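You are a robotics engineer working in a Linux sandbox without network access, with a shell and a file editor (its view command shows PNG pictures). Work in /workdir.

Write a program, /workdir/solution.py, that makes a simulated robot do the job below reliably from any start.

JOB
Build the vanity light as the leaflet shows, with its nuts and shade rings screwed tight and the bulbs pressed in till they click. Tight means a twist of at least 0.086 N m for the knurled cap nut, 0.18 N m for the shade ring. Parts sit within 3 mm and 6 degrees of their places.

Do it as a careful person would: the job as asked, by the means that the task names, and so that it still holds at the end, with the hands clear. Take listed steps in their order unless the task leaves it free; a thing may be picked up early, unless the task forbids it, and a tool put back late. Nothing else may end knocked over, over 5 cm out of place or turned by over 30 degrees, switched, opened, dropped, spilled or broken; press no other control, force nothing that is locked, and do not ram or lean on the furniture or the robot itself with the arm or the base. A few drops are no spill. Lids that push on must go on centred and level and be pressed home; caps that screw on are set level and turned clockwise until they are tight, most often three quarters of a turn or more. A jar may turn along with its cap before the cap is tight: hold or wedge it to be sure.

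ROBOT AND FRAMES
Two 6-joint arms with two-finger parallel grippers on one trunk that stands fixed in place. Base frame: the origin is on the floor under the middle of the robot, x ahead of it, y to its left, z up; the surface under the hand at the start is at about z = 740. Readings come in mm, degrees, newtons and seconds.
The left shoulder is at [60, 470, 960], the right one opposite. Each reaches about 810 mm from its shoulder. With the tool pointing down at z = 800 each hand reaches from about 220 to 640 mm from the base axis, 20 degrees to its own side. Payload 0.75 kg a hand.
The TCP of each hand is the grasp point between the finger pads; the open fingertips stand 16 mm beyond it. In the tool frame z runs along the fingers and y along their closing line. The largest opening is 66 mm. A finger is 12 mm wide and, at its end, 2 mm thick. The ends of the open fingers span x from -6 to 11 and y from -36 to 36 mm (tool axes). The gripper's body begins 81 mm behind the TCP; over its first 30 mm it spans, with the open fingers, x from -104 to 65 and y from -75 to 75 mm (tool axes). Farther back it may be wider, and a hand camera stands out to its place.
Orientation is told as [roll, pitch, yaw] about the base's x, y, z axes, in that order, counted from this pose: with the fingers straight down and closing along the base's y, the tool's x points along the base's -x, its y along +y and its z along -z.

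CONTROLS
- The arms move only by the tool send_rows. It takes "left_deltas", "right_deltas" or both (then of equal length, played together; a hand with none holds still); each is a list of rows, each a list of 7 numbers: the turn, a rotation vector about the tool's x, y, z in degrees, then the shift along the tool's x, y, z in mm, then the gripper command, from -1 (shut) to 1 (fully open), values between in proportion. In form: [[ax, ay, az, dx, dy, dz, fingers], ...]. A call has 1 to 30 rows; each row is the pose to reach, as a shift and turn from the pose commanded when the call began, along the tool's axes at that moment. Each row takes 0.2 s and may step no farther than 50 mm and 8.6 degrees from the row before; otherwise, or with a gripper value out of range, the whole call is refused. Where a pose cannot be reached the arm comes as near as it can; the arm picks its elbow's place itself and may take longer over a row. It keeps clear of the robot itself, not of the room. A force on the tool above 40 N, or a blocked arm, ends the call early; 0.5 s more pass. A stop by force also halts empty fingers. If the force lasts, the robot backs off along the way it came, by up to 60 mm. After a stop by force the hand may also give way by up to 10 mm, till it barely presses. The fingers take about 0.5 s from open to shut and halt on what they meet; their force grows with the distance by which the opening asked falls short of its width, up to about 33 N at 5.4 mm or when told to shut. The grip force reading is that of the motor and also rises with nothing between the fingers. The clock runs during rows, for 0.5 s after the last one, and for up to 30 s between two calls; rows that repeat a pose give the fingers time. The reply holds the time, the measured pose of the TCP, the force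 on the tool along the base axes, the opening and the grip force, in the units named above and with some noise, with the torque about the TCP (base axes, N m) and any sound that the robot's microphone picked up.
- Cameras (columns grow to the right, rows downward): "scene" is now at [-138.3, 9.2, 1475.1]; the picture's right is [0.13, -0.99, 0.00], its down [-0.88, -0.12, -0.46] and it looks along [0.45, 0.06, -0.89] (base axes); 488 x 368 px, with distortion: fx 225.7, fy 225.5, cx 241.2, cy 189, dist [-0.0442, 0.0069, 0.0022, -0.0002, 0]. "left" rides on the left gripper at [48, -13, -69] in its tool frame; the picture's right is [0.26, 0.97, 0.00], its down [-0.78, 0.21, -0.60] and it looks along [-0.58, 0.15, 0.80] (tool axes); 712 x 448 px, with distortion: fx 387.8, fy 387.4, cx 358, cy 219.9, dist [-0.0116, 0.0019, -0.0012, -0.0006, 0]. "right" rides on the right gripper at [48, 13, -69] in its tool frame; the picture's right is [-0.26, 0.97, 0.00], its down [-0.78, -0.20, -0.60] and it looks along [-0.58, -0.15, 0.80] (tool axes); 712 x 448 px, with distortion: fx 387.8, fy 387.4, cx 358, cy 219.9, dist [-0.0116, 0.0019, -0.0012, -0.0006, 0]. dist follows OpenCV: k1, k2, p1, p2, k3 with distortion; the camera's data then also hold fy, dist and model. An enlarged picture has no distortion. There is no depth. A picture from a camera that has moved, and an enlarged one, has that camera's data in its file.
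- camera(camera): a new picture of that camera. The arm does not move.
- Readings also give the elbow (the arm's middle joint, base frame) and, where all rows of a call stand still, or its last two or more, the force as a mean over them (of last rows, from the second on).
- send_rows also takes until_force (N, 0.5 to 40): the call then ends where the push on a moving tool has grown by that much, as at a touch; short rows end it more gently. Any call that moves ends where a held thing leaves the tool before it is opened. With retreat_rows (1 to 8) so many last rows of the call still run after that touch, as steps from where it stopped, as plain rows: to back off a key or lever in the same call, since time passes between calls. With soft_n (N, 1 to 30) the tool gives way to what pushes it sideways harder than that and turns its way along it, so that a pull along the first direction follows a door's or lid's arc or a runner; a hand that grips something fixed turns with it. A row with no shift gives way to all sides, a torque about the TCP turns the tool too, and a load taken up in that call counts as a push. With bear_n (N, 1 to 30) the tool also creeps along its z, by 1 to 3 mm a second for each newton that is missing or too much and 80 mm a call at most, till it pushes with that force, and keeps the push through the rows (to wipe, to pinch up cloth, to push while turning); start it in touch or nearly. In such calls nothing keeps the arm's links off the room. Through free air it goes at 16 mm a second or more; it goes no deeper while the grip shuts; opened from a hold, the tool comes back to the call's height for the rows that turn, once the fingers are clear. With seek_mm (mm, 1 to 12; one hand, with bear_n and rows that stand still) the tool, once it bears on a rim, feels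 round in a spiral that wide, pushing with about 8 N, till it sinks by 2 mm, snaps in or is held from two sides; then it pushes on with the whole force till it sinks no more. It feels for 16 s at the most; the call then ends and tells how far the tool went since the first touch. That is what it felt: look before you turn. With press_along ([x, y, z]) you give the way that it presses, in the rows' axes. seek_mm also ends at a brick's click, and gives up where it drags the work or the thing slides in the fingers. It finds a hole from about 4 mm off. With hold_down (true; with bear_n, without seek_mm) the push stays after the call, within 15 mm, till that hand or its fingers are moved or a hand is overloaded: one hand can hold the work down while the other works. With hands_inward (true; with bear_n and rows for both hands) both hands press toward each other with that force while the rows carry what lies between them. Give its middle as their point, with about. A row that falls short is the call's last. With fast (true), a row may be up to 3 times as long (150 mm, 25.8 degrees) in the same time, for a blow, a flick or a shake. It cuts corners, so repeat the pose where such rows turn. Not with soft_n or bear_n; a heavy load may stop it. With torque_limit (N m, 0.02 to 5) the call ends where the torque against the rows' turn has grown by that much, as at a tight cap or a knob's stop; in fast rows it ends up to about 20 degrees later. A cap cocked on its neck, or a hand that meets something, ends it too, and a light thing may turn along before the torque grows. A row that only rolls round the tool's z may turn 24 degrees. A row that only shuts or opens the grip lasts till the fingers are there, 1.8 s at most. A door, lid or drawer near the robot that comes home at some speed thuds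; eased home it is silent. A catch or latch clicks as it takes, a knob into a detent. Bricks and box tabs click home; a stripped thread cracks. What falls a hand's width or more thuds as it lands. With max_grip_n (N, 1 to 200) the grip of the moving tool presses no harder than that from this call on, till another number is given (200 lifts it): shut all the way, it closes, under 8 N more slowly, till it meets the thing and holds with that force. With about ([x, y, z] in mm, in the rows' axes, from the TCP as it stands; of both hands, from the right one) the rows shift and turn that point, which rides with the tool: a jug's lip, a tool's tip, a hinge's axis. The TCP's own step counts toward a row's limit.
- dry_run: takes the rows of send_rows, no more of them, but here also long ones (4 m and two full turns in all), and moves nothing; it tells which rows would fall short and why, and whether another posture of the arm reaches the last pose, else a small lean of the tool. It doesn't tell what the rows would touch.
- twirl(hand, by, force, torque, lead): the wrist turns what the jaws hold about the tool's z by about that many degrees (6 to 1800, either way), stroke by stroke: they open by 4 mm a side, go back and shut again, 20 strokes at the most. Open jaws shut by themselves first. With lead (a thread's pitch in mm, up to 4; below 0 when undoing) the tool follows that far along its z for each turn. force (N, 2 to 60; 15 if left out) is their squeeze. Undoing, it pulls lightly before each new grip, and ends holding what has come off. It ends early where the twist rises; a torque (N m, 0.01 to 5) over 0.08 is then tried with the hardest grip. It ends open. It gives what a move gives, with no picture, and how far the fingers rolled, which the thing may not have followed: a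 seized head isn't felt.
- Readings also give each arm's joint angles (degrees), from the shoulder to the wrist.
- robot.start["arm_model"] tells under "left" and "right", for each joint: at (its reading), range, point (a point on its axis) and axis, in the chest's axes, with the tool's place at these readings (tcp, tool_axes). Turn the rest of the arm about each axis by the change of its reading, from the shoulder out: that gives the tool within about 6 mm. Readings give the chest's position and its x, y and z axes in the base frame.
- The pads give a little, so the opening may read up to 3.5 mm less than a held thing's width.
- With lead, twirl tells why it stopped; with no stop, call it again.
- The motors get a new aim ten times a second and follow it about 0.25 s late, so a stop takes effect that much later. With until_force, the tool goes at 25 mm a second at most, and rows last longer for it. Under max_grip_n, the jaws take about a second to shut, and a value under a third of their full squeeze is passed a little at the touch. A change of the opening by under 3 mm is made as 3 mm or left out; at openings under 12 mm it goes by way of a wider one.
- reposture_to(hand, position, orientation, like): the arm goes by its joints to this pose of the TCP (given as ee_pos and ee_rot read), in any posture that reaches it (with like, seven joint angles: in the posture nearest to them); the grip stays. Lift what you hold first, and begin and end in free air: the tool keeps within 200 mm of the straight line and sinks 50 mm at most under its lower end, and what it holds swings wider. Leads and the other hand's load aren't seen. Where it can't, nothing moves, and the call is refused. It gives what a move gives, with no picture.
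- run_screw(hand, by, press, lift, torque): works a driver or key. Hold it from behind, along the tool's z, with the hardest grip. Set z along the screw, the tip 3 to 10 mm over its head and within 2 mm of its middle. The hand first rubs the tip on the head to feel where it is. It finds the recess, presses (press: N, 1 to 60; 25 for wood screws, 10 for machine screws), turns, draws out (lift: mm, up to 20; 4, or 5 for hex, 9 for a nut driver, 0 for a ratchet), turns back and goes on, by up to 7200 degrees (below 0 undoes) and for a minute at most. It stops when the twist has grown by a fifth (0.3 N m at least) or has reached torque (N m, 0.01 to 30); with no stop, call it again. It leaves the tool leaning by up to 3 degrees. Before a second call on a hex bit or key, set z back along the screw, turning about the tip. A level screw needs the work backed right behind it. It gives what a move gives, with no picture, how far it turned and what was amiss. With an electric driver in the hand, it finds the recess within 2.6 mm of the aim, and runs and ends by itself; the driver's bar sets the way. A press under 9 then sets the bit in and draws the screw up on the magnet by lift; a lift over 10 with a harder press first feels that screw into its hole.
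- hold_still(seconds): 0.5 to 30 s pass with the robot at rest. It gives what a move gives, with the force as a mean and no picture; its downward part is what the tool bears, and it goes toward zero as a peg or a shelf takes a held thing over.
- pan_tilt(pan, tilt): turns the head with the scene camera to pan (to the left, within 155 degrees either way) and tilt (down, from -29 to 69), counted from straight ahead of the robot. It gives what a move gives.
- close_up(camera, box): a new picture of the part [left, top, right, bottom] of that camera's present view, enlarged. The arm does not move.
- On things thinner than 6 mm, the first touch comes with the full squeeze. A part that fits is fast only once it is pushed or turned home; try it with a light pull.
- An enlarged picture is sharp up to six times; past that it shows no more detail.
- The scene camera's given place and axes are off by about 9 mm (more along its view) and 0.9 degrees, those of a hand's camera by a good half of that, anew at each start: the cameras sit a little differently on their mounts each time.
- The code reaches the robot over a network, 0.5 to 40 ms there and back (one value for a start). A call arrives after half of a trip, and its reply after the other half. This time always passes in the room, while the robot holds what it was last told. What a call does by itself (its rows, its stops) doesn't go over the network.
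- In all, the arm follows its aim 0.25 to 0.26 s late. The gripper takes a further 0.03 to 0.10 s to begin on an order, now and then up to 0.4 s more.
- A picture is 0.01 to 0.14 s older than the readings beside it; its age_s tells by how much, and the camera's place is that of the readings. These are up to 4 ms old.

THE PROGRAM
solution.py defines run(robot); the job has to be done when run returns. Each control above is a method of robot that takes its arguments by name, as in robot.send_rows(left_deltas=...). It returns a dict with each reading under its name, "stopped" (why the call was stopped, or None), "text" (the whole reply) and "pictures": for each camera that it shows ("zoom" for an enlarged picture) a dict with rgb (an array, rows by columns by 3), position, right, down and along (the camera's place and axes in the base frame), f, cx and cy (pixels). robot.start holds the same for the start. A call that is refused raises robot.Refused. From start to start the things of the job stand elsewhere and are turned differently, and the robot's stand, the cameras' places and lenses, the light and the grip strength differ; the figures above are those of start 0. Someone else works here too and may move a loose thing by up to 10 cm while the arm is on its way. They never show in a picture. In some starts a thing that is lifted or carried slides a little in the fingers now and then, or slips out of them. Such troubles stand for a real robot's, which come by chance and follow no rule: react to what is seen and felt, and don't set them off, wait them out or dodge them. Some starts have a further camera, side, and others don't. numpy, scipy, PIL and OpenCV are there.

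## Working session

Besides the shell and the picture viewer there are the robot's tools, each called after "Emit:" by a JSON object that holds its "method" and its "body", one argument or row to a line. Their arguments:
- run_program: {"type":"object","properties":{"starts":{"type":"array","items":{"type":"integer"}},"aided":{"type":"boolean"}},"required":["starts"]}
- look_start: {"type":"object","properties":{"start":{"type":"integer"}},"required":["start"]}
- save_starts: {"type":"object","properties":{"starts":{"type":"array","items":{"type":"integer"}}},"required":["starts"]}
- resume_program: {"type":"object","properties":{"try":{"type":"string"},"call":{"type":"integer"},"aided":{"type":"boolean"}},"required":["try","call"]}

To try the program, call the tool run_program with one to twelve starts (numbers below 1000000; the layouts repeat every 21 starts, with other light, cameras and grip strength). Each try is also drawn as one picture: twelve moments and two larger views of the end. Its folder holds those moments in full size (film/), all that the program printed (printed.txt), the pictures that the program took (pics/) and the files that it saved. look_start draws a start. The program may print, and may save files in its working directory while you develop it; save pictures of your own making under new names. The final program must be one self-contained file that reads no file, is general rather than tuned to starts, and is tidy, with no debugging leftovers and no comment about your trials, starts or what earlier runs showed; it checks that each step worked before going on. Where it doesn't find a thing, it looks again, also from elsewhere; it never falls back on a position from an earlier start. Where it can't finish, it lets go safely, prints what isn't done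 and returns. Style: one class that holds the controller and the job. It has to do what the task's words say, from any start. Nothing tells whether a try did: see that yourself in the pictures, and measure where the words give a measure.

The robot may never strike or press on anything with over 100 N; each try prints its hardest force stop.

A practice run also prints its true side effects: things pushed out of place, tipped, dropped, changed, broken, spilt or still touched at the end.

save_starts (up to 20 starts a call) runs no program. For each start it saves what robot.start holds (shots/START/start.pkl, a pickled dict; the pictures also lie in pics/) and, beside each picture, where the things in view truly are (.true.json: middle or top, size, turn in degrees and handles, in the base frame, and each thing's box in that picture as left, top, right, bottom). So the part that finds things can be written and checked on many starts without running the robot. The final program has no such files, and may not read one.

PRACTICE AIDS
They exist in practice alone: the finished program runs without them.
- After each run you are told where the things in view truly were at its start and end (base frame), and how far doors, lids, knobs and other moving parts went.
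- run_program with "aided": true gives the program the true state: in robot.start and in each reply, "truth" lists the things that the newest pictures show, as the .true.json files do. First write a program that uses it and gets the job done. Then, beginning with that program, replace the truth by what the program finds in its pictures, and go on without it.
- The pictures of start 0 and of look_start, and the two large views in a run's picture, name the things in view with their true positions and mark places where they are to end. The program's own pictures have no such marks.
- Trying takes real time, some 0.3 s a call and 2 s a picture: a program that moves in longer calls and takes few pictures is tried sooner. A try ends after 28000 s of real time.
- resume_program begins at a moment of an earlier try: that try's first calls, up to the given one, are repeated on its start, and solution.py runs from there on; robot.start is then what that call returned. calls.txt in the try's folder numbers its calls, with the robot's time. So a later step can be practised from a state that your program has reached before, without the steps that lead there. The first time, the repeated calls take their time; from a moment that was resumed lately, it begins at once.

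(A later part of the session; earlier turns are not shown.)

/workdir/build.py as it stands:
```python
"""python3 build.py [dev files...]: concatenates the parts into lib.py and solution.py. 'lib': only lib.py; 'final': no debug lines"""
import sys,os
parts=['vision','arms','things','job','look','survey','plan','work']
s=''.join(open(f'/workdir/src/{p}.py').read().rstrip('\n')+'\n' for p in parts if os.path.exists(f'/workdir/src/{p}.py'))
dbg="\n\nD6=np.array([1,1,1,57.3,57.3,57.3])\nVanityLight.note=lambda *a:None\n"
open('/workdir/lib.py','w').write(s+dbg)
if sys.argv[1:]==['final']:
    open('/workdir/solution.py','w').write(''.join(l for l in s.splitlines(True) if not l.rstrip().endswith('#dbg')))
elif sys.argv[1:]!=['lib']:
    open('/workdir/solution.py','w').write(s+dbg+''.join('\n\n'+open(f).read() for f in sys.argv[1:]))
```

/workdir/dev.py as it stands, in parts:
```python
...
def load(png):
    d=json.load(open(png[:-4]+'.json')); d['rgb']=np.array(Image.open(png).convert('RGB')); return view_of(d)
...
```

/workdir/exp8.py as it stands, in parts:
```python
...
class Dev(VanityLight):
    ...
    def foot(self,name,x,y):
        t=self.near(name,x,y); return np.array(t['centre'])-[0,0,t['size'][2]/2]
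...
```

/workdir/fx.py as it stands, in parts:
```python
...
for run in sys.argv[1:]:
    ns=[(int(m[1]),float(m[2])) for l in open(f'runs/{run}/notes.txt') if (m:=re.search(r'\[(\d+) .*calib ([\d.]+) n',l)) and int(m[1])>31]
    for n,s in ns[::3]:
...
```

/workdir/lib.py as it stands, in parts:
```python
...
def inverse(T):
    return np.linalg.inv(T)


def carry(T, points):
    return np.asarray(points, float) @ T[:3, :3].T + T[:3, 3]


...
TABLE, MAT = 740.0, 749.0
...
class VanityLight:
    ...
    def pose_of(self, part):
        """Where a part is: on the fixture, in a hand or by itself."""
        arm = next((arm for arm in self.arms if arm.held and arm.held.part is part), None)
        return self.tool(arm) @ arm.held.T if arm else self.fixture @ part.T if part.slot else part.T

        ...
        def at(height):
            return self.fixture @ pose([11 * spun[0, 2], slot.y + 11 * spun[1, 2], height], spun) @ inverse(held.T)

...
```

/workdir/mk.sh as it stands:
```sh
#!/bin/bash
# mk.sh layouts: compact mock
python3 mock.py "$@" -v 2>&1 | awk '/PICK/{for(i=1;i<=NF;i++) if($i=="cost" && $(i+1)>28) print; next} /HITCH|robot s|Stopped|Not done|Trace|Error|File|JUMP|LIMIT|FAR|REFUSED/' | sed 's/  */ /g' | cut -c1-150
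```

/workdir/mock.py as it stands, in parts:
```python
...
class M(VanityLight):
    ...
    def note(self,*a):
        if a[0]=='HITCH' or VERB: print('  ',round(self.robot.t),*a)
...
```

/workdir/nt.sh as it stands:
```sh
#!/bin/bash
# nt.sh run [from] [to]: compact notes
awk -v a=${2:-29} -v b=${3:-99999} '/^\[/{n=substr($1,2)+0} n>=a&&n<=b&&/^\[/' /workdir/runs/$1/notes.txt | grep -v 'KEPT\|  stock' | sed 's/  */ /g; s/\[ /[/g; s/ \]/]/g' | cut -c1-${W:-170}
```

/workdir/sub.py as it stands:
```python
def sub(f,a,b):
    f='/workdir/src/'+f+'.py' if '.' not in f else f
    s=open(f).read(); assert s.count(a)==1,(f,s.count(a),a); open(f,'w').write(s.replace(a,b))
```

```bash
cd /workdir && python3 - <<'E'
from sub import sub
sub('work','''            height = self.pose_of(arm.held.part)[2, 3] - MAT
            self.note('    sought''','''            *beside, height = carry(inverse(at(0) @ arm.held.T), self.pose_of(arm.held.part)[:3, 3])
            height = height if math.hypot(*beside) < 8.5 else spec.entry
            self.note('    sought''')
sub('work','''        Returns the height of its foot."""
        for goal in''','''        Returns the height of its foot, or that of the post if it has come down beside it."""
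        for goal in''')
E
python3 build.py lib && (time ./mk.sh 0 1 2 3 4 5 6 7 8 9 10 11 12 13 14 15 16 17 18 19) 2>&1 | tail -50
```

```text
0 robot s 669 calls 418 pics 73 real 22 {}
1 robot s 665 calls 418 pics 73 real 24 {}
2 robot s 654 calls 408 pics 71 real 21 {}
3 robot s 681 calls 422 pics 71 real 20 {('pick', 'ring'): (-1, 360), ('fly', 'deliver', 'shade'): (3, 408)}
 85 PICK nut right cost 42.7 grip 44 [627.64 -53.47 748.85] to [318.17 -14.38]
4 robot s 662 calls 410 pics 71 real 23 {}
5 robot s 661 calls 411 pics 69 real 19 {}
6 robot s 694 calls 434 pics 77 real 22 {}
7 robot s 670 calls 419 pics 71 real 19 {}
8 robot s 658 calls 414 pics 71 real 19 {('pick', 'ring'): (3, 454)}
9 robot s 656 calls 410 pics 71 real 20 {}
10 robot s 627 calls 390 pics 67 real 17 {}
11 robot s 605 calls 376 pics 65 real 17 {}
12 robot s 673 calls 422 pics 73 real 19 {}
13 robot s 655 calls 408 pics 71 real 19 {}
14 robot s 639 calls 400 pics 69 real 20 {}
15 robot s 643 calls 400 pics 69 real 17 {('fly', 'deliver', 'bulb'): (1, 604)}
16 robot s 662 calls 411 pics 69 real 18 {}
17 robot s 665 calls 412 pics 71 real 19 {('pick', 'ring'): (1, 534)}
18 robot s 648 calls 410 pics 71 real 22 {}
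19 robot s 672 calls 420 pics 73 real 22 {}

real	6m40.931s
user	6m36.295s
sys	0m1.748s
```

```bash
cd /workdir && cat sr.py | head -40
```

```text
"""survey regression: python3 sr.py runs..."""
from rp import *
NAMES={'bar':'cover bar','nut':'cap nut','cup':'socket cup','gasket':'gasket','shade':'dish','ring':'shade ring','bulb':'bulb'}
for run in sys.argv[1:]:
    R=Replay(run); job=VanityLight(R); L=[]; job.note=lambda *a:L.append(a); t=time.time()
    try: job.survey()
    except Exception as e: print(run,'ERR',repr(e)[:80]); continue
    st=[(a[1],float(a[3].split()[0]),a[5],a[2]) for a in L if a[0]=='  stock']
    ok=sorted((w,k) for k,w,s,p in st if not s and w>.55); spare=sorted(((w,k) for k,w,s,p in st if s),reverse=True)
    print(run[-7:],'parts',len(job.parts),'low',ok[:3],'spare',spare[:2],'nuts',[(w,tuple(map(int,p[:2]))) for k,w,s,p in st if k=='nut' and not s],[p.T[:3,2].round(1) for p in job.parts if p.kind=='nut' and p.T[2,2]<.5],'%.0fs'%(time.time()-t))
```

```bash
cd /workdir && (python3 sr.py 027_start105 027_start109 027_start111 027_start112 024_start63 024_start66 > /tmp/a.txt 2>&1 & python3 sr.py 027_start113 027_start114 027_start115 027_start124 024_start67 024_start72 > /tmp/b.txt 2>&1; wait); cat /tmp/a.txt /tmp/b.txt | cut -c1-200; python3 build.py d1.py harness.py
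```

```text
tart105 parts 18 low [(0.65, 'nut'), (0.67, 'nut'), (0.74, 'cup')] spare [] nuts [(0.67, (267, -261)), (0.65, (431, -215))] [array([-1. , -0.1, -0. ])] 28s
tart109 parts 18 low [(0.63, 'nut'), (0.69, 'nut'), (0.74, 'gasket')] spare [] nuts [(0.69, (644, -64)), (0.63, (479, -212))] [array([ 1., -0.,  0.])] 26s
tart111 parts 18 low [(0.67, 'nut'), (0.72, 'nut'), (0.74, 'bulb')] spare [] nuts [(0.72, (557, -267)), (0.67, (498, -148))] [] 24s
tart112 parts 18 low [(0.59, 'bulb'), (0.68, 'nut'), (0.69, 'bulb')] spare [] nuts [(0.7, (416, -302)), (0.68, (267, -343))] [] 23s
start63 parts 18 low [(0.68, 'nut'), (0.69, 'nut'), (0.73, 'gasket')] spare [] nuts [(0.69, (267, -262)), (0.68, (431, -215))] [array([-1. , -0.1, -0. ])] 23s
start66 parts 18 low [(0.65, 'nut'), (0.66, 'nut'), (0.73, 'gasket')] spare [] nuts [(0.66, (411, -239)), (0.65, (486, -250))] [] 23s
tart113 parts 18 low [(0.65, 'nut'), (0.69, 'cup'), (0.69, 'nut')] spare [] nuts [(0.69, (392, -267)), (0.65, (466, -185))] [] 27s
tart114 parts 18 low [(0.68, 'nut'), (0.71, 'nut'), (0.72, 'gasket')] spare [] nuts [(0.71, (450, -68)), (0.68, (551, -159))] [] 28s
tart115 parts 18 low [(0.65, 'nut'), (0.65, 'nut'), (0.68, 'ring')] spare [] nuts [(0.65, (435, -310)), (0.65, (440, -103))] [] 25s
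tart124 parts 18 low [(0.62, 'nut'), (0.65, 'ring'), (0.68, 'nut')] spare [] nuts [(0.68, (444, -141)), (0.62, (663, -94))] [] 24s
start67 parts 18 low [(0.68, 'nut'), (0.73, 'nut'), (0.74, 'bulb')] spare [] nuts [(0.73, (640, -62)), (0.68, (480, -211))] [array([ 1., -0.,  0.])] 24s
Traceback (most recent call last):
  File "/workdir/sr.py", line 5, in <module>
    R=Replay(run); job=VanityLight(R); L=[]; job.note=lambda *a:L.append(a); t=time.time()
  File "/workdir/rp.py", line 11, in __init__
    self.run=run; s,self.log=pickle.load(open(f'/workdir/runs/{run}/log.pkl','rb')); self.n=0
                                         ~~~~^^^^^^^^^^^^^^^^^^^^^^^^^^^^^^^^^^^^^
FileNotFoundError: [Errno 2] No such file or directory: '/workdir/runs/024_start72/log.pkl'
```

```bash
cd /workdir && mkdir -p old/src_028 && cp src/*.py old/src_028/ && tail -c 600 solution.py | head -5
```

```text
elf.note('KEPT',self.n)
def run(robot):
    np.set_printoptions(precision=2,suppress=True,linewidth=200)
    r=Logged(robot)
    if 'RESUME' in globals():
```

Emit:
{"method": "run_program", "body": {
  "starts": [126,127,128,129,130,132,133,136,139,143],
  "aided": true
}}

```text
start 126: the program ran to its end; ended at 868 s after 623 calls; force stops 0; side effects: none; picture: runs/028_start126/film.png
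truly, at the start (base frame, mm): lamp cover bar middle [327.0, 150.0, 760.0], turned -90.0 degrees; socket cup middle [367.0, -339.0, 755.0], turned -167.0 degrees; shade gasket middle [573.0, 355.0, 759.0], turned 90.0 degrees; frosted dish shade middle [327.0, 523.0, 766.0], turned 80.0 degrees; socket cup middle [335.0, -161.0, 758.0], turned -98.0 degrees; shade gasket middle [573.0, 275.0, 759.0], turned 90.0 degrees; frosted dish shade middle [558.0, 509.0, 766.0], turned 7.0 degrees; socket cup middle [420.0, -140.0, 758.0], turned 90.0 degrees; shade gasket middle [573.0, 195.0, 759.0], turned 90.0 degrees; frosted dish shade middle [609.0, -197.0, 766.0], turned -52.0 degrees; knurled cap nut middle [420.0, -220.0, 759.0], turned 90.0 degrees; knurled cap nut middle [262.0, -262.0, 749.0], turned -82.0 degrees; shade ring middle [581.0, 116.0, 759.0], turned -70.0 degrees; push-in bulb middle [528.0, 709.0, 759.0], turned 59.0 degrees; shade ring middle [560.0, 13.0, 759.0], turned -124.0 degrees; push-in bulb middle [408.0, 699.0, 759.0], turned 35.0 degrees
truly, at the end (base frame, mm): lamp cover bar middle [439.0, 153.0, 776.0], turned -91.0 degrees; frosted dish shade middle [442.0, 292.0, 826.0], turned -60.0 degrees; frosted dish shade middle [439.0, 152.0, 826.0], turned -37.0 degrees; socket cup middle [440.0, 151.0, 796.0], turned 121.0 degrees; frosted dish shade middle [438.0, 12.0, 826.0], turned -3.0 degrees; knurled cap nut middle [440.0, 222.0, 796.0], turned -42.0 degrees; shade ring middle [440.0, 292.0, 823.0], turned -8.0 degrees; push-in bulb middle [440.0, 292.0, 854.0], turned -46.0 degrees; shade ring middle [439.0, 152.0, 823.0], turned -14.0 degrees; push-in bulb middle [439.0, 152.0, 854.0], turned 148.0 degrees; shade ring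 middle [438.0, 12.0, 823.0], turned 150.0 degrees; push-in bulb middle [438.0, 12.0, 854.0], turned 10.0 degrees; blue t-shirt middle [633.0, -456.0, 772.0], its own corners (two of the hem, then the upper outer ends) [[554.0, -460.0, 741.0], [626.0, -452.0, 741.0], [682.0, -554.0, 741.0], [578.0, -379.0, 741.0]], the middle of its top edge [717.0, -479.0, 745.0], 21% lying open; lamp backplate middle [439.0, 152.0, 789.0], turned -91.0 degrees; lamp parts board middle [455.0, 150.0, 751.0], turned -90.0 degrees
The vanity light is built.

start 127: the program ran to its end; ended at 892 s after 635 calls; force stops 0; side effects: none; picture: runs/028_start127/film.png
truly, at the start (base frame, mm): lamp cover bar middle [317.0, 131.0, 760.0], turned 97.0 degrees; socket cup middle [277.0, -142.0, 756.0], turned 46.0 degrees; shade gasket middle [573.0, 355.0, 759.0], turned 90.0 degrees; frosted dish shade middle [370.0, 475.0, 766.0], turned 90.0 degrees; socket cup middle [335.0, -279.0, 758.0], turned -61.0 degrees; shade gasket middle [573.0, 275.0, 759.0], turned 90.0 degrees; frosted dish shade middle [540.0, 475.0, 766.0], turned 90.0 degrees; socket cup middle [442.0, -138.0, 758.0], turned 3.0 degrees; shade gasket middle [573.0, 195.0, 759.0], turned 90.0 degrees; frosted dish shade middle [563.0, -179.0, 766.0], turned 90.0 degrees; knurled cap nut middle [438.0, -202.0, 759.0], turned -164.0 degrees; knurled cap nut middle [376.0, -393.0, 750.0], turned 64.0 degrees; shade ring middle [588.0, 87.0, 759.0], turned -100.0 degrees; push-in bulb middle [449.0, 687.0, 759.0], turned -31.0 degrees; shade ring middle [573.0, 25.0, 759.0], turned 90.0 degrees; push-in bulb middle [565.0, 743.0, 759.0], turned 90.0 degrees
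truly, at the end (base frame, mm): lamp cover bar middle [438.0, 152.0, 776.0], turned 89.0 degrees; socket cup middle [440.0, 292.0, 796.0], turned 2.0 degrees; shade gasket middle [438.0, 151.0, 807.0], turned 66.0 degrees; frosted dish shade middle [439.0, 150.0, 826.0], turned 154.0 degrees; socket cup middle [439.0, 151.0, 796.0], turned 109.0 degrees; shade gasket middle [440.0, 292.0, 807.0], turned 90.0 degrees; frosted dish shade middle [440.0, 291.0, 826.0], turned 105.0 degrees; socket cup middle [437.0, 12.0, 796.0], turned 52.0 degrees; shade gasket middle [438.0, 11.0, 807.0], turned 30.0 degrees; frosted dish shade middle [437.0, 12.0, 826.0], turned 134.0 degrees; knurled cap nut middle [439.0, 221.0, 796.0], turned -145.0 degrees; knurled cap nut middle [438.0, 81.0, 796.0], turned -121.0 degrees; shade ring middle [438.0, 151.0, 823.0], turned -2.0 degrees; push-in bulb middle [437.0, 11.0, 854.0], turned 131.0 degrees; shade ring middle [440.0, 291.0, 823.0], turned 138.0 degrees; push-in bulb middle [440.0, 291.0, 854.0], turned 21.0 degrees
The vanity light is built.

start 128: the program ran to its end; ended at 881 s after 625 calls; force stops 0; side effects: none; picture: runs/028_start128/film.png
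truly, at the start (base frame, mm): lamp cover bar middle [327.0, 200.0, 760.0], turned -90.0 degrees; socket cup middle [303.0, -111.0, 758.0], turned -87.0 degrees; shade gasket middle [573.0, 405.0, 759.0], turned 90.0 degrees; frosted dish shade middle [333.0, 561.0, 766.0], turned 20.0 degrees; socket cup middle [339.0, -220.0, 758.0], turned -110.0 degrees; shade gasket middle [573.0, 325.0, 759.0], turned 90.0 degrees; frosted dish shade middle [523.0, 530.0, 766.0], turned -95.0 degrees; socket cup middle [440.0, -105.0, 758.0], turned -63.0 degrees; shade gasket middle [573.0, 245.0, 759.0], turned 90.0 degrees; frosted dish shade middle [602.0, -143.0, 766.0], turned -45.0 degrees; knurled cap nut middle [420.0, -170.0, 759.0], turned 90.0 degrees; knurled cap nut middle [383.0, -161.0, 759.0], turned 90.0 degrees; shade ring middle [622.0, 148.0, 759.0], turned -177.0 degrees; push-in bulb middle [333.0, 771.0, 759.0], turned 140.0 degrees; shade ring middle [557.0, 87.0, 759.0], turned 174.0 degrees; push-in bulb middle [584.0, 730.0, 759.0], turned -58.0 degrees
truly, at the end (base frame, mm): lamp cover bar middle [439.0, 202.0, 776.0], turned -91.0 degrees; socket cup middle [439.0, 340.0, 796.0], turned 164.0 degrees; shade gasket middle [438.0, 200.0, 807.0], turned 67.0 degrees; frosted dish shade middle [437.0, 61.0, 826.0], turned -137.0 degrees; socket cup middle [439.0, 61.0, 796.0], turned 50.0 degrees; shade gasket middle [440.0, 342.0, 807.0], turned 82.0 degrees; frosted dish shade middle [440.0, 201.0, 826.0], turned -101.0 degrees; socket cup middle [438.0, 200.0, 796.0], turned -23.0 degrees; shade gasket middle [438.0, 62.0, 807.0], turned 45.0 degrees; frosted dish shade middle [441.0, 341.0, 826.0], turned 7.0 degrees; knurled cap nut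 middle [438.0, 131.0, 796.0], turned 92.0 degrees; knurled cap nut middle [439.0, 271.0, 796.0], turned 71.0 degrees; shade ring middle [438.0, 61.0, 823.0], turned 66.0 degrees; push-in bulb middle [438.0, 61.0, 854.0], turned 101.0 degrees; shade ring middle [439.0, 201.0, 823.0], turned 124.0 degrees; push-in bulb middle [439.0, 341.0, 854.0], turned 40.0 degrees
The vanity light is built.

start 129: the program ran to its end; ended at 982 s after 712 calls; force stops 0; side effects: none; picture: runs/028_start129/film.png
truly, at the start (base frame, mm): lamp cover bar middle [355.0, 103.0, 760.0], turned -93.0 degrees; socket cup middle [351.0, -173.0, 758.0], turned 36.0 degrees; shade gasket middle [623.0, 305.0, 759.0], turned 90.0 degrees; frosted dish shade middle [420.0, 425.0, 766.0], turned 90.0 degrees; socket cup middle [344.0, -296.0, 758.0], turned -10.0 degrees; shade gasket middle [623.0, 225.0, 759.0], turned 90.0 degrees; frosted dish shade middle [579.0, 440.0, 766.0], turned -15.0 degrees; socket cup middle [470.0, -190.0, 758.0], turned 90.0 degrees; shade gasket middle [623.0, 145.0, 759.0], turned 90.0 degrees; frosted dish shade middle [595.0, -235.0, 766.0], turned 90.0 degrees; knurled cap nut middle [486.0, -249.0, 759.0], turned -134.0 degrees; knurled cap nut middle [412.0, -239.0, 759.0], turned 126.0 degrees; shade ring middle [586.0, -131.0, 759.0], turned 116.0 degrees; push-in bulb middle [447.0, 618.0, 759.0], turned -52.0 degrees; shade ring middle [673.0, -129.0, 759.0], turned -139.0 degrees; push-in bulb middle [634.0, 559.0, 768.0], turned 95.0 degrees
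truly, at the end (base frame, mm): lamp cover bar middle [489.0, 100.0, 776.0], turned -91.0 degrees; socket cup middle [490.0, 241.0, 796.0], turned 26.0 degrees; shade gasket middle [490.0, 241.0, 807.0], turned 123.0 degrees; frosted dish shade middle [491.0, 241.0, 826.0], turned -41.0 degrees; socket cup middle [488.0, 101.0, 796.0], turned -60.0 degrees; shade gasket middle [489.0, 100.0, 807.0], turned 141.0 degrees; frosted dish shade middle [490.0, 101.0, 826.0], turned -84.0 degrees; socket cup middle [488.0, -39.0, 796.0], turned 61.0 degrees; shade gasket middle [487.0, -39.0, 807.0], turned 169.0 degrees; frosted dish shade middle [488.0, -39.0, 826.0], turned 100.0 degrees; knurled cap nut middle [490.0, 170.0, 796.0], turned -148.0 degrees; knurled cap nut middle [488.0, 30.0, 796.0], turned 31.0 degrees; shade ring middle [491.0, 240.0, 823.0], turned 83.0 degrees; push-in bulb middle [489.0, 100.0, 854.0], turned 159.0 degrees; shade ring middle [489.0, 100.0, 823.0], turned 175.0 degrees; push-in bulb middle [491.0, 240.0, 854.0], turned 89.0 degrees
The vanity light is built.

start 130: the program ran to its end; ended at 990 s after 678 calls; force stops 0; side effects: none; picture: runs/028_start130/film.png
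truly, at the start (base frame, mm): lamp cover bar middle [327.0, 150.0, 760.0], turned -90.0 degrees; socket cup middle [366.0, -294.0, 758.0], turned -3.0 degrees; shade gasket middle [573.0, 355.0, 759.0], turned 90.0 degrees; frosted dish shade middle [356.0, 506.0, 766.0], turned 120.0 degrees; socket cup middle [294.0, -162.0, 758.0], turned 128.0 degrees; shade gasket middle [573.0, 275.0, 759.0], turned 90.0 degrees; frosted dish shade middle [540.0, 475.0, 766.0], turned 90.0 degrees; socket cup middle [420.0, -140.0, 758.0], turned 90.0 degrees; shade gasket middle [573.0, 195.0, 759.0], turned 90.0 degrees; frosted dish shade middle [602.0, -231.0, 766.0], turned -146.0 degrees; knurled cap nut middle [479.0, -206.0, 759.0], turned 109.0 degrees; knurled cap nut middle [637.0, -57.0, 749.0], turned -93.0 degrees; shade ring middle [536.0, 102.0, 759.0], turned -172.0 degrees; push-in bulb middle [416.0, 660.0, 759.0], turned 141.0 degrees; shade ring middle [570.0, 16.0, 759.0], turned 49.0 degrees; push-in bulb middle [549.0, 719.0, 759.0], turned 152.0 degrees
truly, at the end (base frame, mm): lamp cover bar middle [436.0, 153.0, 776.0], turned -91.0 degrees; frosted dish shade middle [441.0, 292.0, 826.0], turned -27.0 degrees; frosted dish shade middle [438.0, 152.0, 826.0], turned 53.0 degrees; shade gasket middle [434.0, 13.0, 807.0], turned 56.0 degrees; frosted dish shade middle [436.0, 13.0, 826.0], turned -136.0 degrees; knurled cap nut middle [436.0, 82.0, 796.0], turned 21.0 degrees; knurled cap nut middle [438.0, 222.0, 796.0], turned -124.0 degrees; shade ring middle [437.0, 152.0, 823.0], turned -126.0 degrees; push-in bulb middle [434.0, 12.0, 854.0], turned 149.0 degrees; shade ring middle [440.0, 292.0, 823.0], turned 177.0 degrees; push-in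 bulb middle [437.0, 152.0, 854.0], turned -158.0 degrees; shade ring middle [434.0, 12.0, 823.0], turned 95.0 degrees; push-in bulb middle [440.0, 292.0, 854.0], turned -80.0 degrees; blue t-shirt middle [633.0, -456.0, 772.0], its own corners (two of the hem, then the upper outer ends) [[554.0, -460.0, 741.0], [626.0, -452.0, 741.0], [682.0, -554.0, 741.0], [578.0, -379.0, 741.0]], the middle of its top edge [717.0, -479.0, 745.0], 21% lying open; lamp backplate middle [437.0, 152.0, 789.0], turned -91.0 degrees; lamp parts board middle [455.0, 150.0, 751.0], turned -90.0 degrees
The vanity light is built.

start 132: the program ran to its end; ended at 954 s after 666 calls; force stops 0; side effects: none; picture: runs/028_start132/film.png
truly, at the start (base frame, mm): lamp cover bar middle [377.0, 200.0, 760.0], turned -90.0 degrees; socket cup middle [321.0, -96.0, 755.0], turned 14.0 degrees; shade gasket middle [623.0, 405.0, 759.0], turned 90.0 degrees; frosted dish shade middle [362.0, 671.0, 766.0], turned -91.0 degrees; socket cup middle [366.0, -192.0, 758.0], turned 62.0 degrees; shade gasket middle [623.0, 325.0, 759.0], turned 90.0 degrees; frosted dish shade middle [646.0, 535.0, 766.0], turned -116.0 degrees; socket cup middle [470.0, -90.0, 758.0], turned 90.0 degrees; shade gasket middle [623.0, 245.0, 759.0], turned 90.0 degrees; frosted dish shade middle [619.0, -150.0, 766.0], turned -155.0 degrees; knurled cap nut middle [494.0, -150.0, 759.0], turned -32.0 degrees; knurled cap nut middle [552.0, -268.0, 759.0], turned 173.0 degrees; shade ring middle [606.0, 150.0, 759.0], turned 79.0 degrees; push-in bulb middle [652.0, 668.0, 767.0], turned 106.0 degrees; shade ring middle [673.0, 71.0, 759.0], turned 57.0 degrees; push-in bulb middle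 [517.0, 725.0, 759.0], turned 25.0 degrees
truly, at the end (base frame, mm): lamp cover bar middle [492.0, 202.0, 776.0], turned -91.0 degrees; frosted dish shade middle [494.0, 202.0, 826.0], turned -168.0 degrees; frosted dish shade middle [496.0, 341.0, 826.0], turned -140.0 degrees; frosted dish shade middle [492.0, 60.0, 826.0], turned -165.0 degrees; knurled cap nut middle [492.0, 131.0, 796.0], turned 159.0 degrees; shade ring middle [492.0, 61.0, 823.0], turned 11.0 degrees; push-in bulb middle [495.0, 341.0, 854.0], turned -111.0 degrees; shade ring middle [493.0, 201.0, 823.0], turned 166.0 degrees; push-in bulb middle [492.0, 61.0, 854.0], turned 79.0 degrees; shade ring middle [495.0, 341.0, 823.0], turned 60.0 degrees; push-in bulb middle [493.0, 201.0, 854.0], turned -112.0 degrees; lamp backplate middle [493.0, 201.0, 789.0], turned -91.0 degrees; lamp parts board middle [505.0, 200.0, 751.0], turned -90.0 degrees; blue t-shirt middle [683.0, -405.0, 772.0], its own corners (two of the hem, then the upper outer ends) [[604.0, -410.0, 741.0], [676.0, -402.0, 741.0], [733.0, -504.0, 741.0], [628.0, -329.0, 741.0]], the middle of its top edge [767.0, -428.0, 745.0], 21% lying open
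The vanity light is built.

start 133: the program ran to its end; ended at 964 s after 689 calls; force stops 0; side effects: none; picture: runs/028_start133/film.png
truly, at the start (base frame, mm): lamp cover bar middle [327.0, 50.0, 760.0], turned -90.0 degrees; socket cup middle [330.0, -230.0, 758.0], turned 90.0 degrees; shade gasket middle [573.0, 255.0, 759.0], turned 90.0 degrees; frosted dish shade middle [370.0, 375.0, 766.0], turned 90.0 degrees; socket cup middle [340.0, -387.0, 758.0], turned 79.0 degrees; shade gasket middle [573.0, 175.0, 759.0], turned 90.0 degrees; frosted dish shade middle [540.0, 375.0, 766.0], turned 90.0 degrees; socket cup middle [420.0, -240.0, 758.0], turned 90.0 degrees; shade gasket middle [573.0, 95.0, 759.0], turned 90.0 degrees; frosted dish shade middle [562.0, -340.0, 766.0], turned -88.0 degrees; knurled cap nut middle [411.0, -304.0, 759.0], turned -1.0 degrees; knurled cap nut middle [261.0, -344.0, 750.0], turned -121.0 degrees; shade ring middle [545.0, -214.0, 759.0], turned 45.0 degrees; push-in bulb middle [272.0, 482.0, 763.0], turned -178.0 degrees; shade ring middle [584.0, -98.0, 759.0], turned 59.0 degrees; push-in bulb middle [696.0, 399.0, 759.0], turned -172.0 degrees
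truly, at the end (base frame, mm): lamp cover bar middle [437.0, 50.0, 776.0], turned -90.0 degrees; socket cup middle [439.0, -91.0, 796.0], turned 99.0 degrees; shade gasket middle [438.0, 190.0, 807.0], turned 82.0 degrees; frosted dish shade middle [439.0, 50.0, 826.0], turned -36.0 degrees; socket cup middle [438.0, 189.0, 796.0], turned -100.0 degrees; shade gasket middle [439.0, -91.0, 807.0], turned 99.0 degrees; frosted dish shade middle [440.0, 189.0, 826.0], turned 75.0 degrees; socket cup middle [439.0, 49.0, 796.0], turned -130.0 degrees; shade gasket middle [439.0, 50.0, 807.0], turned -176.0 degrees; frosted dish shade middle [439.0, -89.0, 826.0], turned -64.0 degrees; knurled cap nut middle [438.0, -20.0, 796.0], turned 116.0 degrees; knurled cap nut middle [438.0, 120.0, 796.0], turned -57.0 degrees; shade ring middle [438.0, -90.0, 823.0], turned -16.0 degrees; push-in bulb middle [438.0, -90.0, 854.0], turned 132.0 degrees; shade ring middle [438.0, 190.0, 823.0], turned 21.0 degrees; push-in bulb middle [438.0, 190.0, 854.0], turned -177.0 degrees
The vanity light is built.

start 136: the program ran to its end; ended at 864 s after 633 calls; force stops 0; side effects: none; picture: runs/028_start136/film.png
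truly, at the start (base frame, mm): lamp cover bar middle [327.0, 250.0, 760.0], turned -90.0 degrees; socket cup middle [506.0, -91.0, 758.0], turned 38.0 degrees; shade gasket middle [573.0, 455.0, 759.0], turned 90.0 degrees; frosted dish shade middle [314.0, 754.0, 762.0], turned 47.0 degrees; socket cup middle [347.0, -142.0, 758.0], turned 74.0 degrees; shade gasket middle [573.0, 375.0, 759.0], turned 90.0 degrees; frosted dish shade middle [540.0, 575.0, 766.0], turned 90.0 degrees; socket cup middle [420.0, -40.0, 758.0], turned 90.0 degrees; shade gasket middle [573.0, 295.0, 759.0], turned 90.0 degrees; frosted dish shade middle [629.0, -87.0, 765.0], turned -172.0 degrees; knurled cap nut middle [436.0, -103.0, 759.0], turned 146.0 degrees; knurled cap nut middle [431.0, -311.0, 750.0], turned -120.0 degrees; shade ring middle [572.0, 109.0, 759.0], turned 91.0 degrees; push-in bulb middle [269.0, 514.0, 763.0], turned -58.0 degrees; shade ring middle [633.0, 174.0, 757.0], turned 4.0 degrees; push-in bulb middle [695.0, 577.0, 759.0], turned 106.0 degrees
truly, at the end (base frame, mm): lamp cover bar middle [440.0, 253.0, 776.0], turned -90.0 degrees; socket cup middle [440.0, 252.0, 796.0], turned -79.0 degrees; shade gasket middle [441.0, 393.0, 807.0], turned 71.0 degrees; frosted dish shade middle [440.0, 112.0, 826.0], turned -47.0 degrees; socket cup middle [441.0, 392.0, 796.0], turned -67.0 degrees; shade gasket middle [439.0, 253.0, 807.0], turned 51.0 degrees; frosted dish shade middle [440.0, 252.0, 826.0], turned 53.0 degrees; socket cup middle [439.0, 112.0, 796.0], turned 100.0 degrees; shade gasket middle [439.0, 113.0, 807.0], turned 53.0 degrees; frosted dish shade middle [442.0, 393.0, 826.0], turned 2.0 degrees; knurled cap nut middle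 [439.0, 182.0, 796.0], turned -65.0 degrees; shade ring middle [438.0, 112.0, 823.0], turned 47.0 degrees; push-in bulb middle [439.0, 252.0, 854.0], turned 132.0 degrees; shade ring middle [440.0, 392.0, 823.0], turned -138.0 degrees; push-in bulb middle [438.0, 112.0, 854.0], turned -170.0 degrees; shade ring middle [439.0, 252.0, 823.0], turned 92.0 degrees
The vanity light is built.

start 139: the program ran to its end; ended at 919 s after 636 calls; force stops 0; side effects: none; picture: runs/028_start139/film.png
truly, at the start (base frame, mm): lamp cover bar middle [327.0, 250.0, 760.0], turned -90.0 degrees; socket cup middle [366.0, -201.0, 758.0], turned -97.0 degrees; shade gasket middle [573.0, 455.0, 759.0], turned 90.0 degrees; frosted dish shade middle [382.0, 572.0, 766.0], turned -21.0 degrees; socket cup middle [277.0, -122.0, 756.0], turned -145.0 degrees; shade gasket middle [573.0, 375.0, 759.0], turned 90.0 degrees; frosted dish shade middle [540.0, 575.0, 766.0], turned 90.0 degrees; socket cup middle [395.0, -50.0, 758.0], turned 101.0 degrees; shade gasket middle [573.0, 295.0, 759.0], turned 90.0 degrees; frosted dish shade middle [595.0, -125.0, 766.0], turned -165.0 degrees; knurled cap nut middle [470.0, -101.0, 759.0], turned 80.0 degrees; knurled cap nut middle [305.0, -213.0, 759.0], turned -139.0 degrees; shade ring middle [573.0, 205.0, 759.0], turned 90.0 degrees; push-in bulb middle [328.0, 715.0, 771.0], turned -18.0 degrees; shade ring middle [636.0, 117.0, 756.0], turned -80.0 degrees; push-in bulb middle [594.0, 676.0, 768.0], turned -98.0 degrees
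truly, at the end (base frame, mm): lamp cover bar middle [441.0, 252.0, 776.0], turned -90.0 degrees; socket cup middle [442.0, 250.0, 796.0], turned -46.0 degrees; shade gasket middle [442.0, 251.0, 807.0], turned 48.0 degrees; frosted dish shade middle [442.0, 111.0, 826.0], turned -161.0 degrees; socket cup middle [442.0, 390.0, 796.0], turned 134.0 degrees; shade gasket middle [443.0, 111.0, 807.0], turned 49.0 degrees; frosted dish shade middle [442.0, 250.0, 826.0], turned 52.0 degrees; socket cup middle [442.0, 110.0, 796.0], turned 131.0 degrees; shade gasket middle [443.0, 391.0, 807.0], turned 96.0 degrees; frosted dish shade middle [442.0, 392.0, 826.0], turned -32.0 degrees; knurled cap nut middle [442.0, 181.0, 796.0], turned 102.0 degrees; knurled cap nut middle [442.0, 321.0, 796.0], turned -120.0 degrees; shade ring middle [442.0, 391.0, 823.0], turned -112.0 degrees; push-in bulb middle [442.0, 251.0, 854.0], turned -64.0 degrees; shade ring middle [442.0, 111.0, 823.0], turned -89.0 degrees; push-in bulb middle [442.0, 111.0, 854.0], turned -153.0 degrees
The vanity light is built.

start 143: the program ran to its end; ended at 914 s after 648 calls; force stops 0; side effects: none; picture: runs/028_start143/film.png
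truly, at the start (base frame, mm): lamp cover bar middle [327.0, 200.0, 760.0], turned -90.0 degrees; socket cup middle [299.0, -124.0, 758.0], turned 13.0 degrees; shade gasket middle [573.0, 405.0, 759.0], turned 90.0 degrees; frosted dish shade middle [336.0, 518.0, 766.0], turned -83.0 degrees; socket cup middle [308.0, -219.0, 758.0], turned 96.0 degrees; shade gasket middle [573.0, 325.0, 759.0], turned 90.0 degrees; frosted dish shade middle [516.0, 541.0, 766.0], turned -180.0 degrees; socket cup middle [420.0, -90.0, 758.0], turned 90.0 degrees; shade gasket middle [573.0, 245.0, 759.0], turned 90.0 degrees; frosted dish shade middle [557.0, -208.0, 766.0], turned -8.0 degrees; knurled cap nut middle [421.0, -144.0, 759.0], turned -129.0 degrees; knurled cap nut middle [523.0, -10.0, 759.0], turned -83.0 degrees; shade ring middle [575.0, 72.0, 759.0], turned 90.0 degrees; push-in bulb middle [282.0, 608.0, 764.0], turned -82.0 degrees; shade ring middle [502.0, -64.0, 759.0], turned 86.0 degrees; push-in bulb middle [405.0, 726.0, 759.0], turned 35.0 degrees
truly, at the end (base frame, mm): lamp cover bar middle [441.0, 200.0, 776.0], turned -90.0 degrees; shade gasket middle [441.0, 201.0, 807.0], turned 47.0 degrees; frosted dish shade middle [441.0, 60.0, 826.0], turned 110.0 degrees; shade gasket middle [440.0, 341.0, 807.0], turned 65.0 degrees; frosted dish shade middle [442.0, 200.0, 826.0], turned 76.0 degrees; socket cup middle [441.0, 340.0, 796.0], turned -68.0 degrees; shade gasket middle [440.0, 60.0, 807.0], turned 61.0 degrees; frosted dish shade middle [441.0, 342.0, 826.0], turned 88.0 degrees; knurled cap nut middle [440.0, 271.0, 796.0], turned 61.0 degrees; shade ring middle [441.0, 341.0, 823.0], turned -39.0 degrees; push-in bulb middle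 [440.0, 61.0, 854.0], turned 36.0 degrees; shade ring middle [440.0, 61.0, 823.0], turned 35.0 degrees; push-in bulb middle [440.0, 201.0, 854.0], turned -138.0 degrees; shade ring middle [440.0, 201.0, 823.0], turned -159.0 degrees; push-in bulb middle [441.0, 341.0, 854.0], turned -49.0 degrees; lamp backplate middle [440.0, 201.0, 789.0], turned -90.0 degrees
The vanity light is built.
```

```bash
cd /workdir && cat > ck.py <<'E'
"""ck.py run-prefix : last true state per slot"""
import sys,glob,pickle,numpy as np
WANT={'cover bar':([0],776),'cap nut':([-70,70],796),'socket cup':([-140,0,140],796),'gasket':([-140,0,140],807),'dish':([-140,0,140],826),'shade ring':([-140,0,140],823),'bulb':([-140,0,140],854)}
for d in sorted(glob.glob(f'/workdir/runs/{sys.argv[1]}*')):
    try: start,log=pickle.load(open(d+'/log.pkl','rb'))
    except Exception as e: print(d,e); continue
    state={}; bar=None
    for n,k,r,st in log:
        T=r.get('truth') or []
        b=[t for t in T if 'cover bar' in t['name']]
        if b: bar=np.array(b[0]['centre'])
        if bar is None: continue
        for t in T:
            for name,(ys,z) in WANT.items():
                if name in t['name'] and ('gasket' not in t['name'] or name=='gasket'):
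                    c=np.array(t['centre'])
                    for y in ys:
                        if np.hypot(c[0]-bar[0],c[1]-bar[1]-y)<9 and c[2]>770: state[name,y]=(round(c[2]-z),t['tilt'])
    bad=[(k,state.get((k,y))) for k,(ys,z) in WANT.items() for y in ys if state.get((k,y))!=(0,0)]
    print(d[-8:],bad or 'all 18 home')
E
python3 ck.py 028; grep HITCH runs/028_*/notes.txt | sed 's/runs\/028_start//; s/\/notes.txt//' | cut -c1-110
```

```text
start126 all 18 home
start127 [('shade ring', None), ('bulb', None)]
start128 [('shade ring', None), ('bulb', None)]
start129 [('shade ring', None), ('bulb', None)]
start130 [('shade ring', None), ('bulb', None)]
start132 [('shade ring', None), ('bulb', None)]
start133 [('shade ring', None), ('bulb', None)]
start136 [('bulb', None)]
start139 [('shade ring', None), ('bulb', None)]
start143 [('shade ring', None), ('bulb', None)]
126:[50 57.4] HITCH the nut is not where it was
126:[69 86.4] HITCH the nut did not go onto its post
126:[80 107.7] HITCH the nut did not go onto its post
127:[61 77.8] HITCH the nut did not go onto its post
127:[69 96.5] HITCH the nut did not go onto its post
127:[145 224.1] HITCH the fingers missed the nut
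127:[147 225.2] HITCH the nut is not where it was
128:[62 74.3] HITCH the fingers missed the nut
128:[64 75.7] HITCH the nut is not where it was
129:[114 186.6] HITCH the nut is not tight yet
129:[363 513.6] HITCH the gasket lies otherwise in the fingers
129:[506 702.1] HITCH the hand did not get to its place
129:[598 852.7] HITCH the ring is not tight yet
129:[672 939.8] HITCH the bulb did not click
130:[574 850.5] HITCH the ring is not tight yet
130:[581 859.4] HITCH the fingers missed the ring on its post
132:[124 188.3] HITCH the nut is not where it was
132:[374 537.0] HITCH the gasket is not seen on its seat
132:[394 564.8] HITCH the ring slipped out of the fingers
133:[109 159.0] HITCH the nut is not tight yet
133:[201 307.4] HITCH the nut is not tight yet
136:[112 161.9] HITCH the nut is not tight yet
136:[235 349.1] HITCH the cup slipped out of the fingers
136:[406 536.0] HITCH the shade lies otherwise in the fingers
143:[502 711.8] HITCH the ring is not where it was
```

```bash
cd /workdir && W=140 ./nt.sh 028_start129 498 512 | grep -v 'TRUE\|seat'; echo; W=140 ./nt.sh 028_start129 656 690 | grep -v 'TRUE'; echo; W=140 ./nt.sh 028_start130 545 600 | grep -v 'TRUE\|seat\|settle'
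```

```text
[499 696.4] UNSURE [0.07 -0.07 1.41 -0.33 -1.12 0.37]
[502 698.1] calib 0.68 n256 chi 8 [-2.25 -0.39 -0.07 -0.22 -0.55 -0.78] fixture [-1.15 -0.81 -0.54]
[502 698.1] part 0.67 0.67 n220 [0.61 1.42 2.56] axis [-0. -0.01 1.] z 751.6
[503 700.0] settle [5.98 4.72 -0.59 -0.12 0.06 0.46]
[504 700.7] settle [6.36 5.15 0.73 -0.03 0.09 0.46]
[505 701.4] settle [7.68 3.59 0.96 -0.31 -0.33 0.97]
[506 702.1] settle [6.58 5.2 1.64 0.1 0.02 0.36]
[506 702.1] HITCH the hand did not get to its place
[506 702.1] PICK ring left cost 2.5 grip 2 [378.72 68.7 751.56] lean 10 d 482 q456 [6. 44. -25.] to 140.0
[507 703.5] UNSURE [-0.08 -0.16 0.58 -0.17 -0.61 -0.22]
[510 705.3] calib 0.58 n426 chi 2 [-0.18 -0.73 -0.06 -0.06 -0.28 0.27] fixture [-0.19 0.09 0.08]
[510 705.3] part 0.71 0.71 n224 [-2.97 -0.44 -0.27] axis [0.01 -0. 1.] z 751.3
[511 707.3] settle [-1.66 -0.49 -1.53 -0.06 0.27 0.19]
[512 708.7] gap 44.5 high 1.6

[658 926.6] UNSURE [-0.01 2.06 -2.14 0.4 0.52 0.08]
[661 928.4] calib 0.70 n357 chi 1 [-0.57 -0.17 0.75 -0.24 0.09 -0.05] fixture [-0.34 -0.34 -0.01]
[661 928.4] POST bulb -140.0 right lean 9 d 594 q456 [-1. 83. -0.]
[662 929.7] settle [0.42 0.65 0.81 0.11 -0.36 -0.08]
[663 930.8] press 4 [-0.18 0.16 -0.94 0.18 -0.19 -0.01] [13.8, 13.7, 2.8]
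[664 931.9] press 8 [0.43 0.95 -1.54 0.47 -0.47 -0.03] [-11.2, -12.9, 4.6]
[665 932.9] press 12 [1.95 1.94 -1.95 0.9 -0.89 -0.15] [9.2, 9.0, 16.4]
[666 933.8] press 16 [3.26 2.73 -1.96 1.13 -1.38 0.1] [0.0, -0.2, 12.6]
[667 934.9] press 21 [3.38 3.42 -1.85 1.7 -1.8 0.28] [-0.6, -2.0, 15.0]
[668 936.0] press 27 [4.29 3.61 -1.66 1.99 -2.07 0.26] [-10.2, -11.0, 15.4]
[669 937.4] press 34 [4.62 3.49 -1.66 2.57 -2.63 0.22] [-4.7, -6.0, 20.6]
[672 939.8] seat 0.67 0.81 n72 [-1.5 -0.23 70.02] tilt 1.7 want 68.2
[672 939.8] HITCH the bulb did not click
[674 940.9] calib 0.69 n352 chi 1 [-0.05 0.06 0.3 -0.32 0.07 -0.12] fixture [0.11 -0.1 -0.05]
[674 940.9] POST bulb -140.0 right lean 9 d 594 q456 [-1. 83. -0.]
[675 942.3] settle [0.05 -0.26 -0.25 0.33 -0.22 0.24]
[676 943.4] press 4 [0.95 1.14 -0.55 0.03 -0.13 -0.1] [14.0, 15.2, 2.6]
[677 944.3] press 8 [0.66 1.34 -0.55 0.47 -0.41 0.19] [13.4, 13.3, 3.7]
[678 945.4] press 12 [1.69 1.72 -0.94 0.96 -0.76 -0.12] [-4.2, -3.2, 10.5]
[679 946.5] press 16 [3.5 2.81 -1.46 1.25 -1.32 -0.18] [8.0, 8.4, 16.4]
[680 947.7] > send_rows heard: snap
[680 947.7] press 21 [2.72 2.2 -2.06 1.61 -1.52 -0.1] [6.8, 7.3, 19.1]
[683 950.1] seat 0.71 0.82 n78 [-0.53 -0.1 69.22] tilt 0.6 want 68.2
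[683 950.1] PICK bulb left cost 10.3 grip 3 [627.22 596.59 758.07] lean 50 d 546 q456 [57. 65. 29.] to 140.0
[686 954.7] fixture hidden
[686 954.7] part 0.72 0.80 n114 [-1.86 1.61 -0.03] axis [0.1 -0.96 0.25] z 758.0
[687 956.6] settle [-1.49 4.76 -1.9 0.65 0.29 0.25]
[688 957.3] settle [-2.49 2.26 -1.44 0.22 0.69 0.07]
[689 958.0] settle [-2.17 1.9 -1.84 -0.09 0.76 -0.04]
[690 958.8] settle [-1.94 1.91 -1.84 -0.09 0.76 -0.14]

[548 826.6] calib 0.59 n221 chi 11 [-7.22 0.64 -1.35 -0.24 -0.26 -0.77] fixture [-4.63 0.36 -0.8]
[548 826.6] POST ring -140.0 left lean 3 d 591 q456 [-2. 83. -25.]
[553 833.8] grip 44.9 [2.36 -1.32 70.79] twist 0.027 turned 881
[554 834.6] grip 44.9 [2.34 -1.48 70.79] twist 0.072 turned 881
[555 835.4] grip 44.9 [2.32 -1.61 70.69] twist 0.087 turned 881
[556 836.1] grip 44.9 [2.09 -1.73 70.78] twist 0.094 turned 881
[557 836.9] grip 44.9 [2.05 -1.75 70.76] twist 0.066 turned 881
[558 837.6] grip 44.9 [1.96 -1.92 70.79] twist 0.068 turned 881
[559 838.4] grip 44.9 [1.82 -2.04 70.78] twist 0.066 turned 881
[560 839.1] grip 44.9 [1.58 -2.09 70.77] twist 0.037 turned 881
[561 839.9] grip 44.9 [1.44 -2.23 70.77] twist 0.086 turned 881
[562 840.6] grip 44.9 [1.33 -2.35 70.88] twist 0.048 turned 881
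[563 841.4] grip 44.9 [1.21 -2.38 70.78] twist 0.065 turned 881
[564 842.1] grip 44.9 [1.06 -2.52 70.87] twist 0.049 turned 881
[565 842.9] grip 44.9 [0.94 -2.51 70.87] twist 0.050 turned 881
[566 843.6] grip 44.9 [0.92 -2.63 70.78] twist 0.045 turned 881
[567 844.4] grip 44.9 [0.88 -2.77 71.07] twist 0.102 turned 881
[568 845.1] grip 44.9 [0.74 -2.79 71.07] twist 0.109 turned 881
[569 845.9] grip 44.9 [0.61 -2.89 71.07] twist 0.061 turned 881
[570 846.7] grip 44.9 [0.47 -2.92 71.06] twist 0.102 turned 881
[571 847.4] grip 44.9 [0.35 -3.04 71.07] twist 0.082 turned 881
[572 848.2] grip 44.9 [0.19 -3.04 71.05] twist 0.081 turned 881
[574 850.5] HITCH the ring is not tight yet
[576 853.2] calib 0.71 n339 chi 2 [-1.37 0.72 1. 0.02 -0.11 -0.32] fixture [-0.61 0.62 -0.3]
[576 853.2] POST ring -140.0 left lean 2 d 588 q456 [-2. 83. -160.]
[579 856.9] grip 45.3 [-0.76 2.37 64.7] twist -0.041 turned 881
[581 859.4] HITCH the fingers missed the ring on its post
[583 860.5] calib 0.71 n339 chi 0 [0.03 -0.14 0.57 0.04 -0.11 0.04] fixture [-0.03 -0.15 0.04]
[583 860.5] POST ring -140.0 left lean 2 d 588 q456 [-2. 83. -160.]
[587 865.1] grip 45.3 [-0.63 1.86 71.72] twist 0.005 turned 881
[588 869.2] STOPPED send_rows stopped in row 17 (left hand): the torque grew by the amount asked; the commanded pose is now the measured one
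[588 869.2] grip 44.2 [0.47 -0.71 72.91] twist -0.211 turned 1045
[590 871.5] UNSURE [0.02 1.11 0.91 -0.01 -0.19 1.04]
[591 872.5] UNSURE [0.12 1.41 0.03 -0.06 0.17 1.12]
[594 874.3] calib 0.55 n226 chi 2 [0.64 0.17 -0.56 -0.34 0.11 -0.06] fixture [0.41 0.09 0.09]
[594 874.3] POST ring -140.0 left lean 2 d 592 q456 [-2. 84. -25.]
[599 881.4] grip 44.0 [2.89 -1.35 67.26] twist 0.037 turned 1045
[600 882.1] grip 44.0 [2.87 -1.46 67.36] twist 0.390 turned 1045
```

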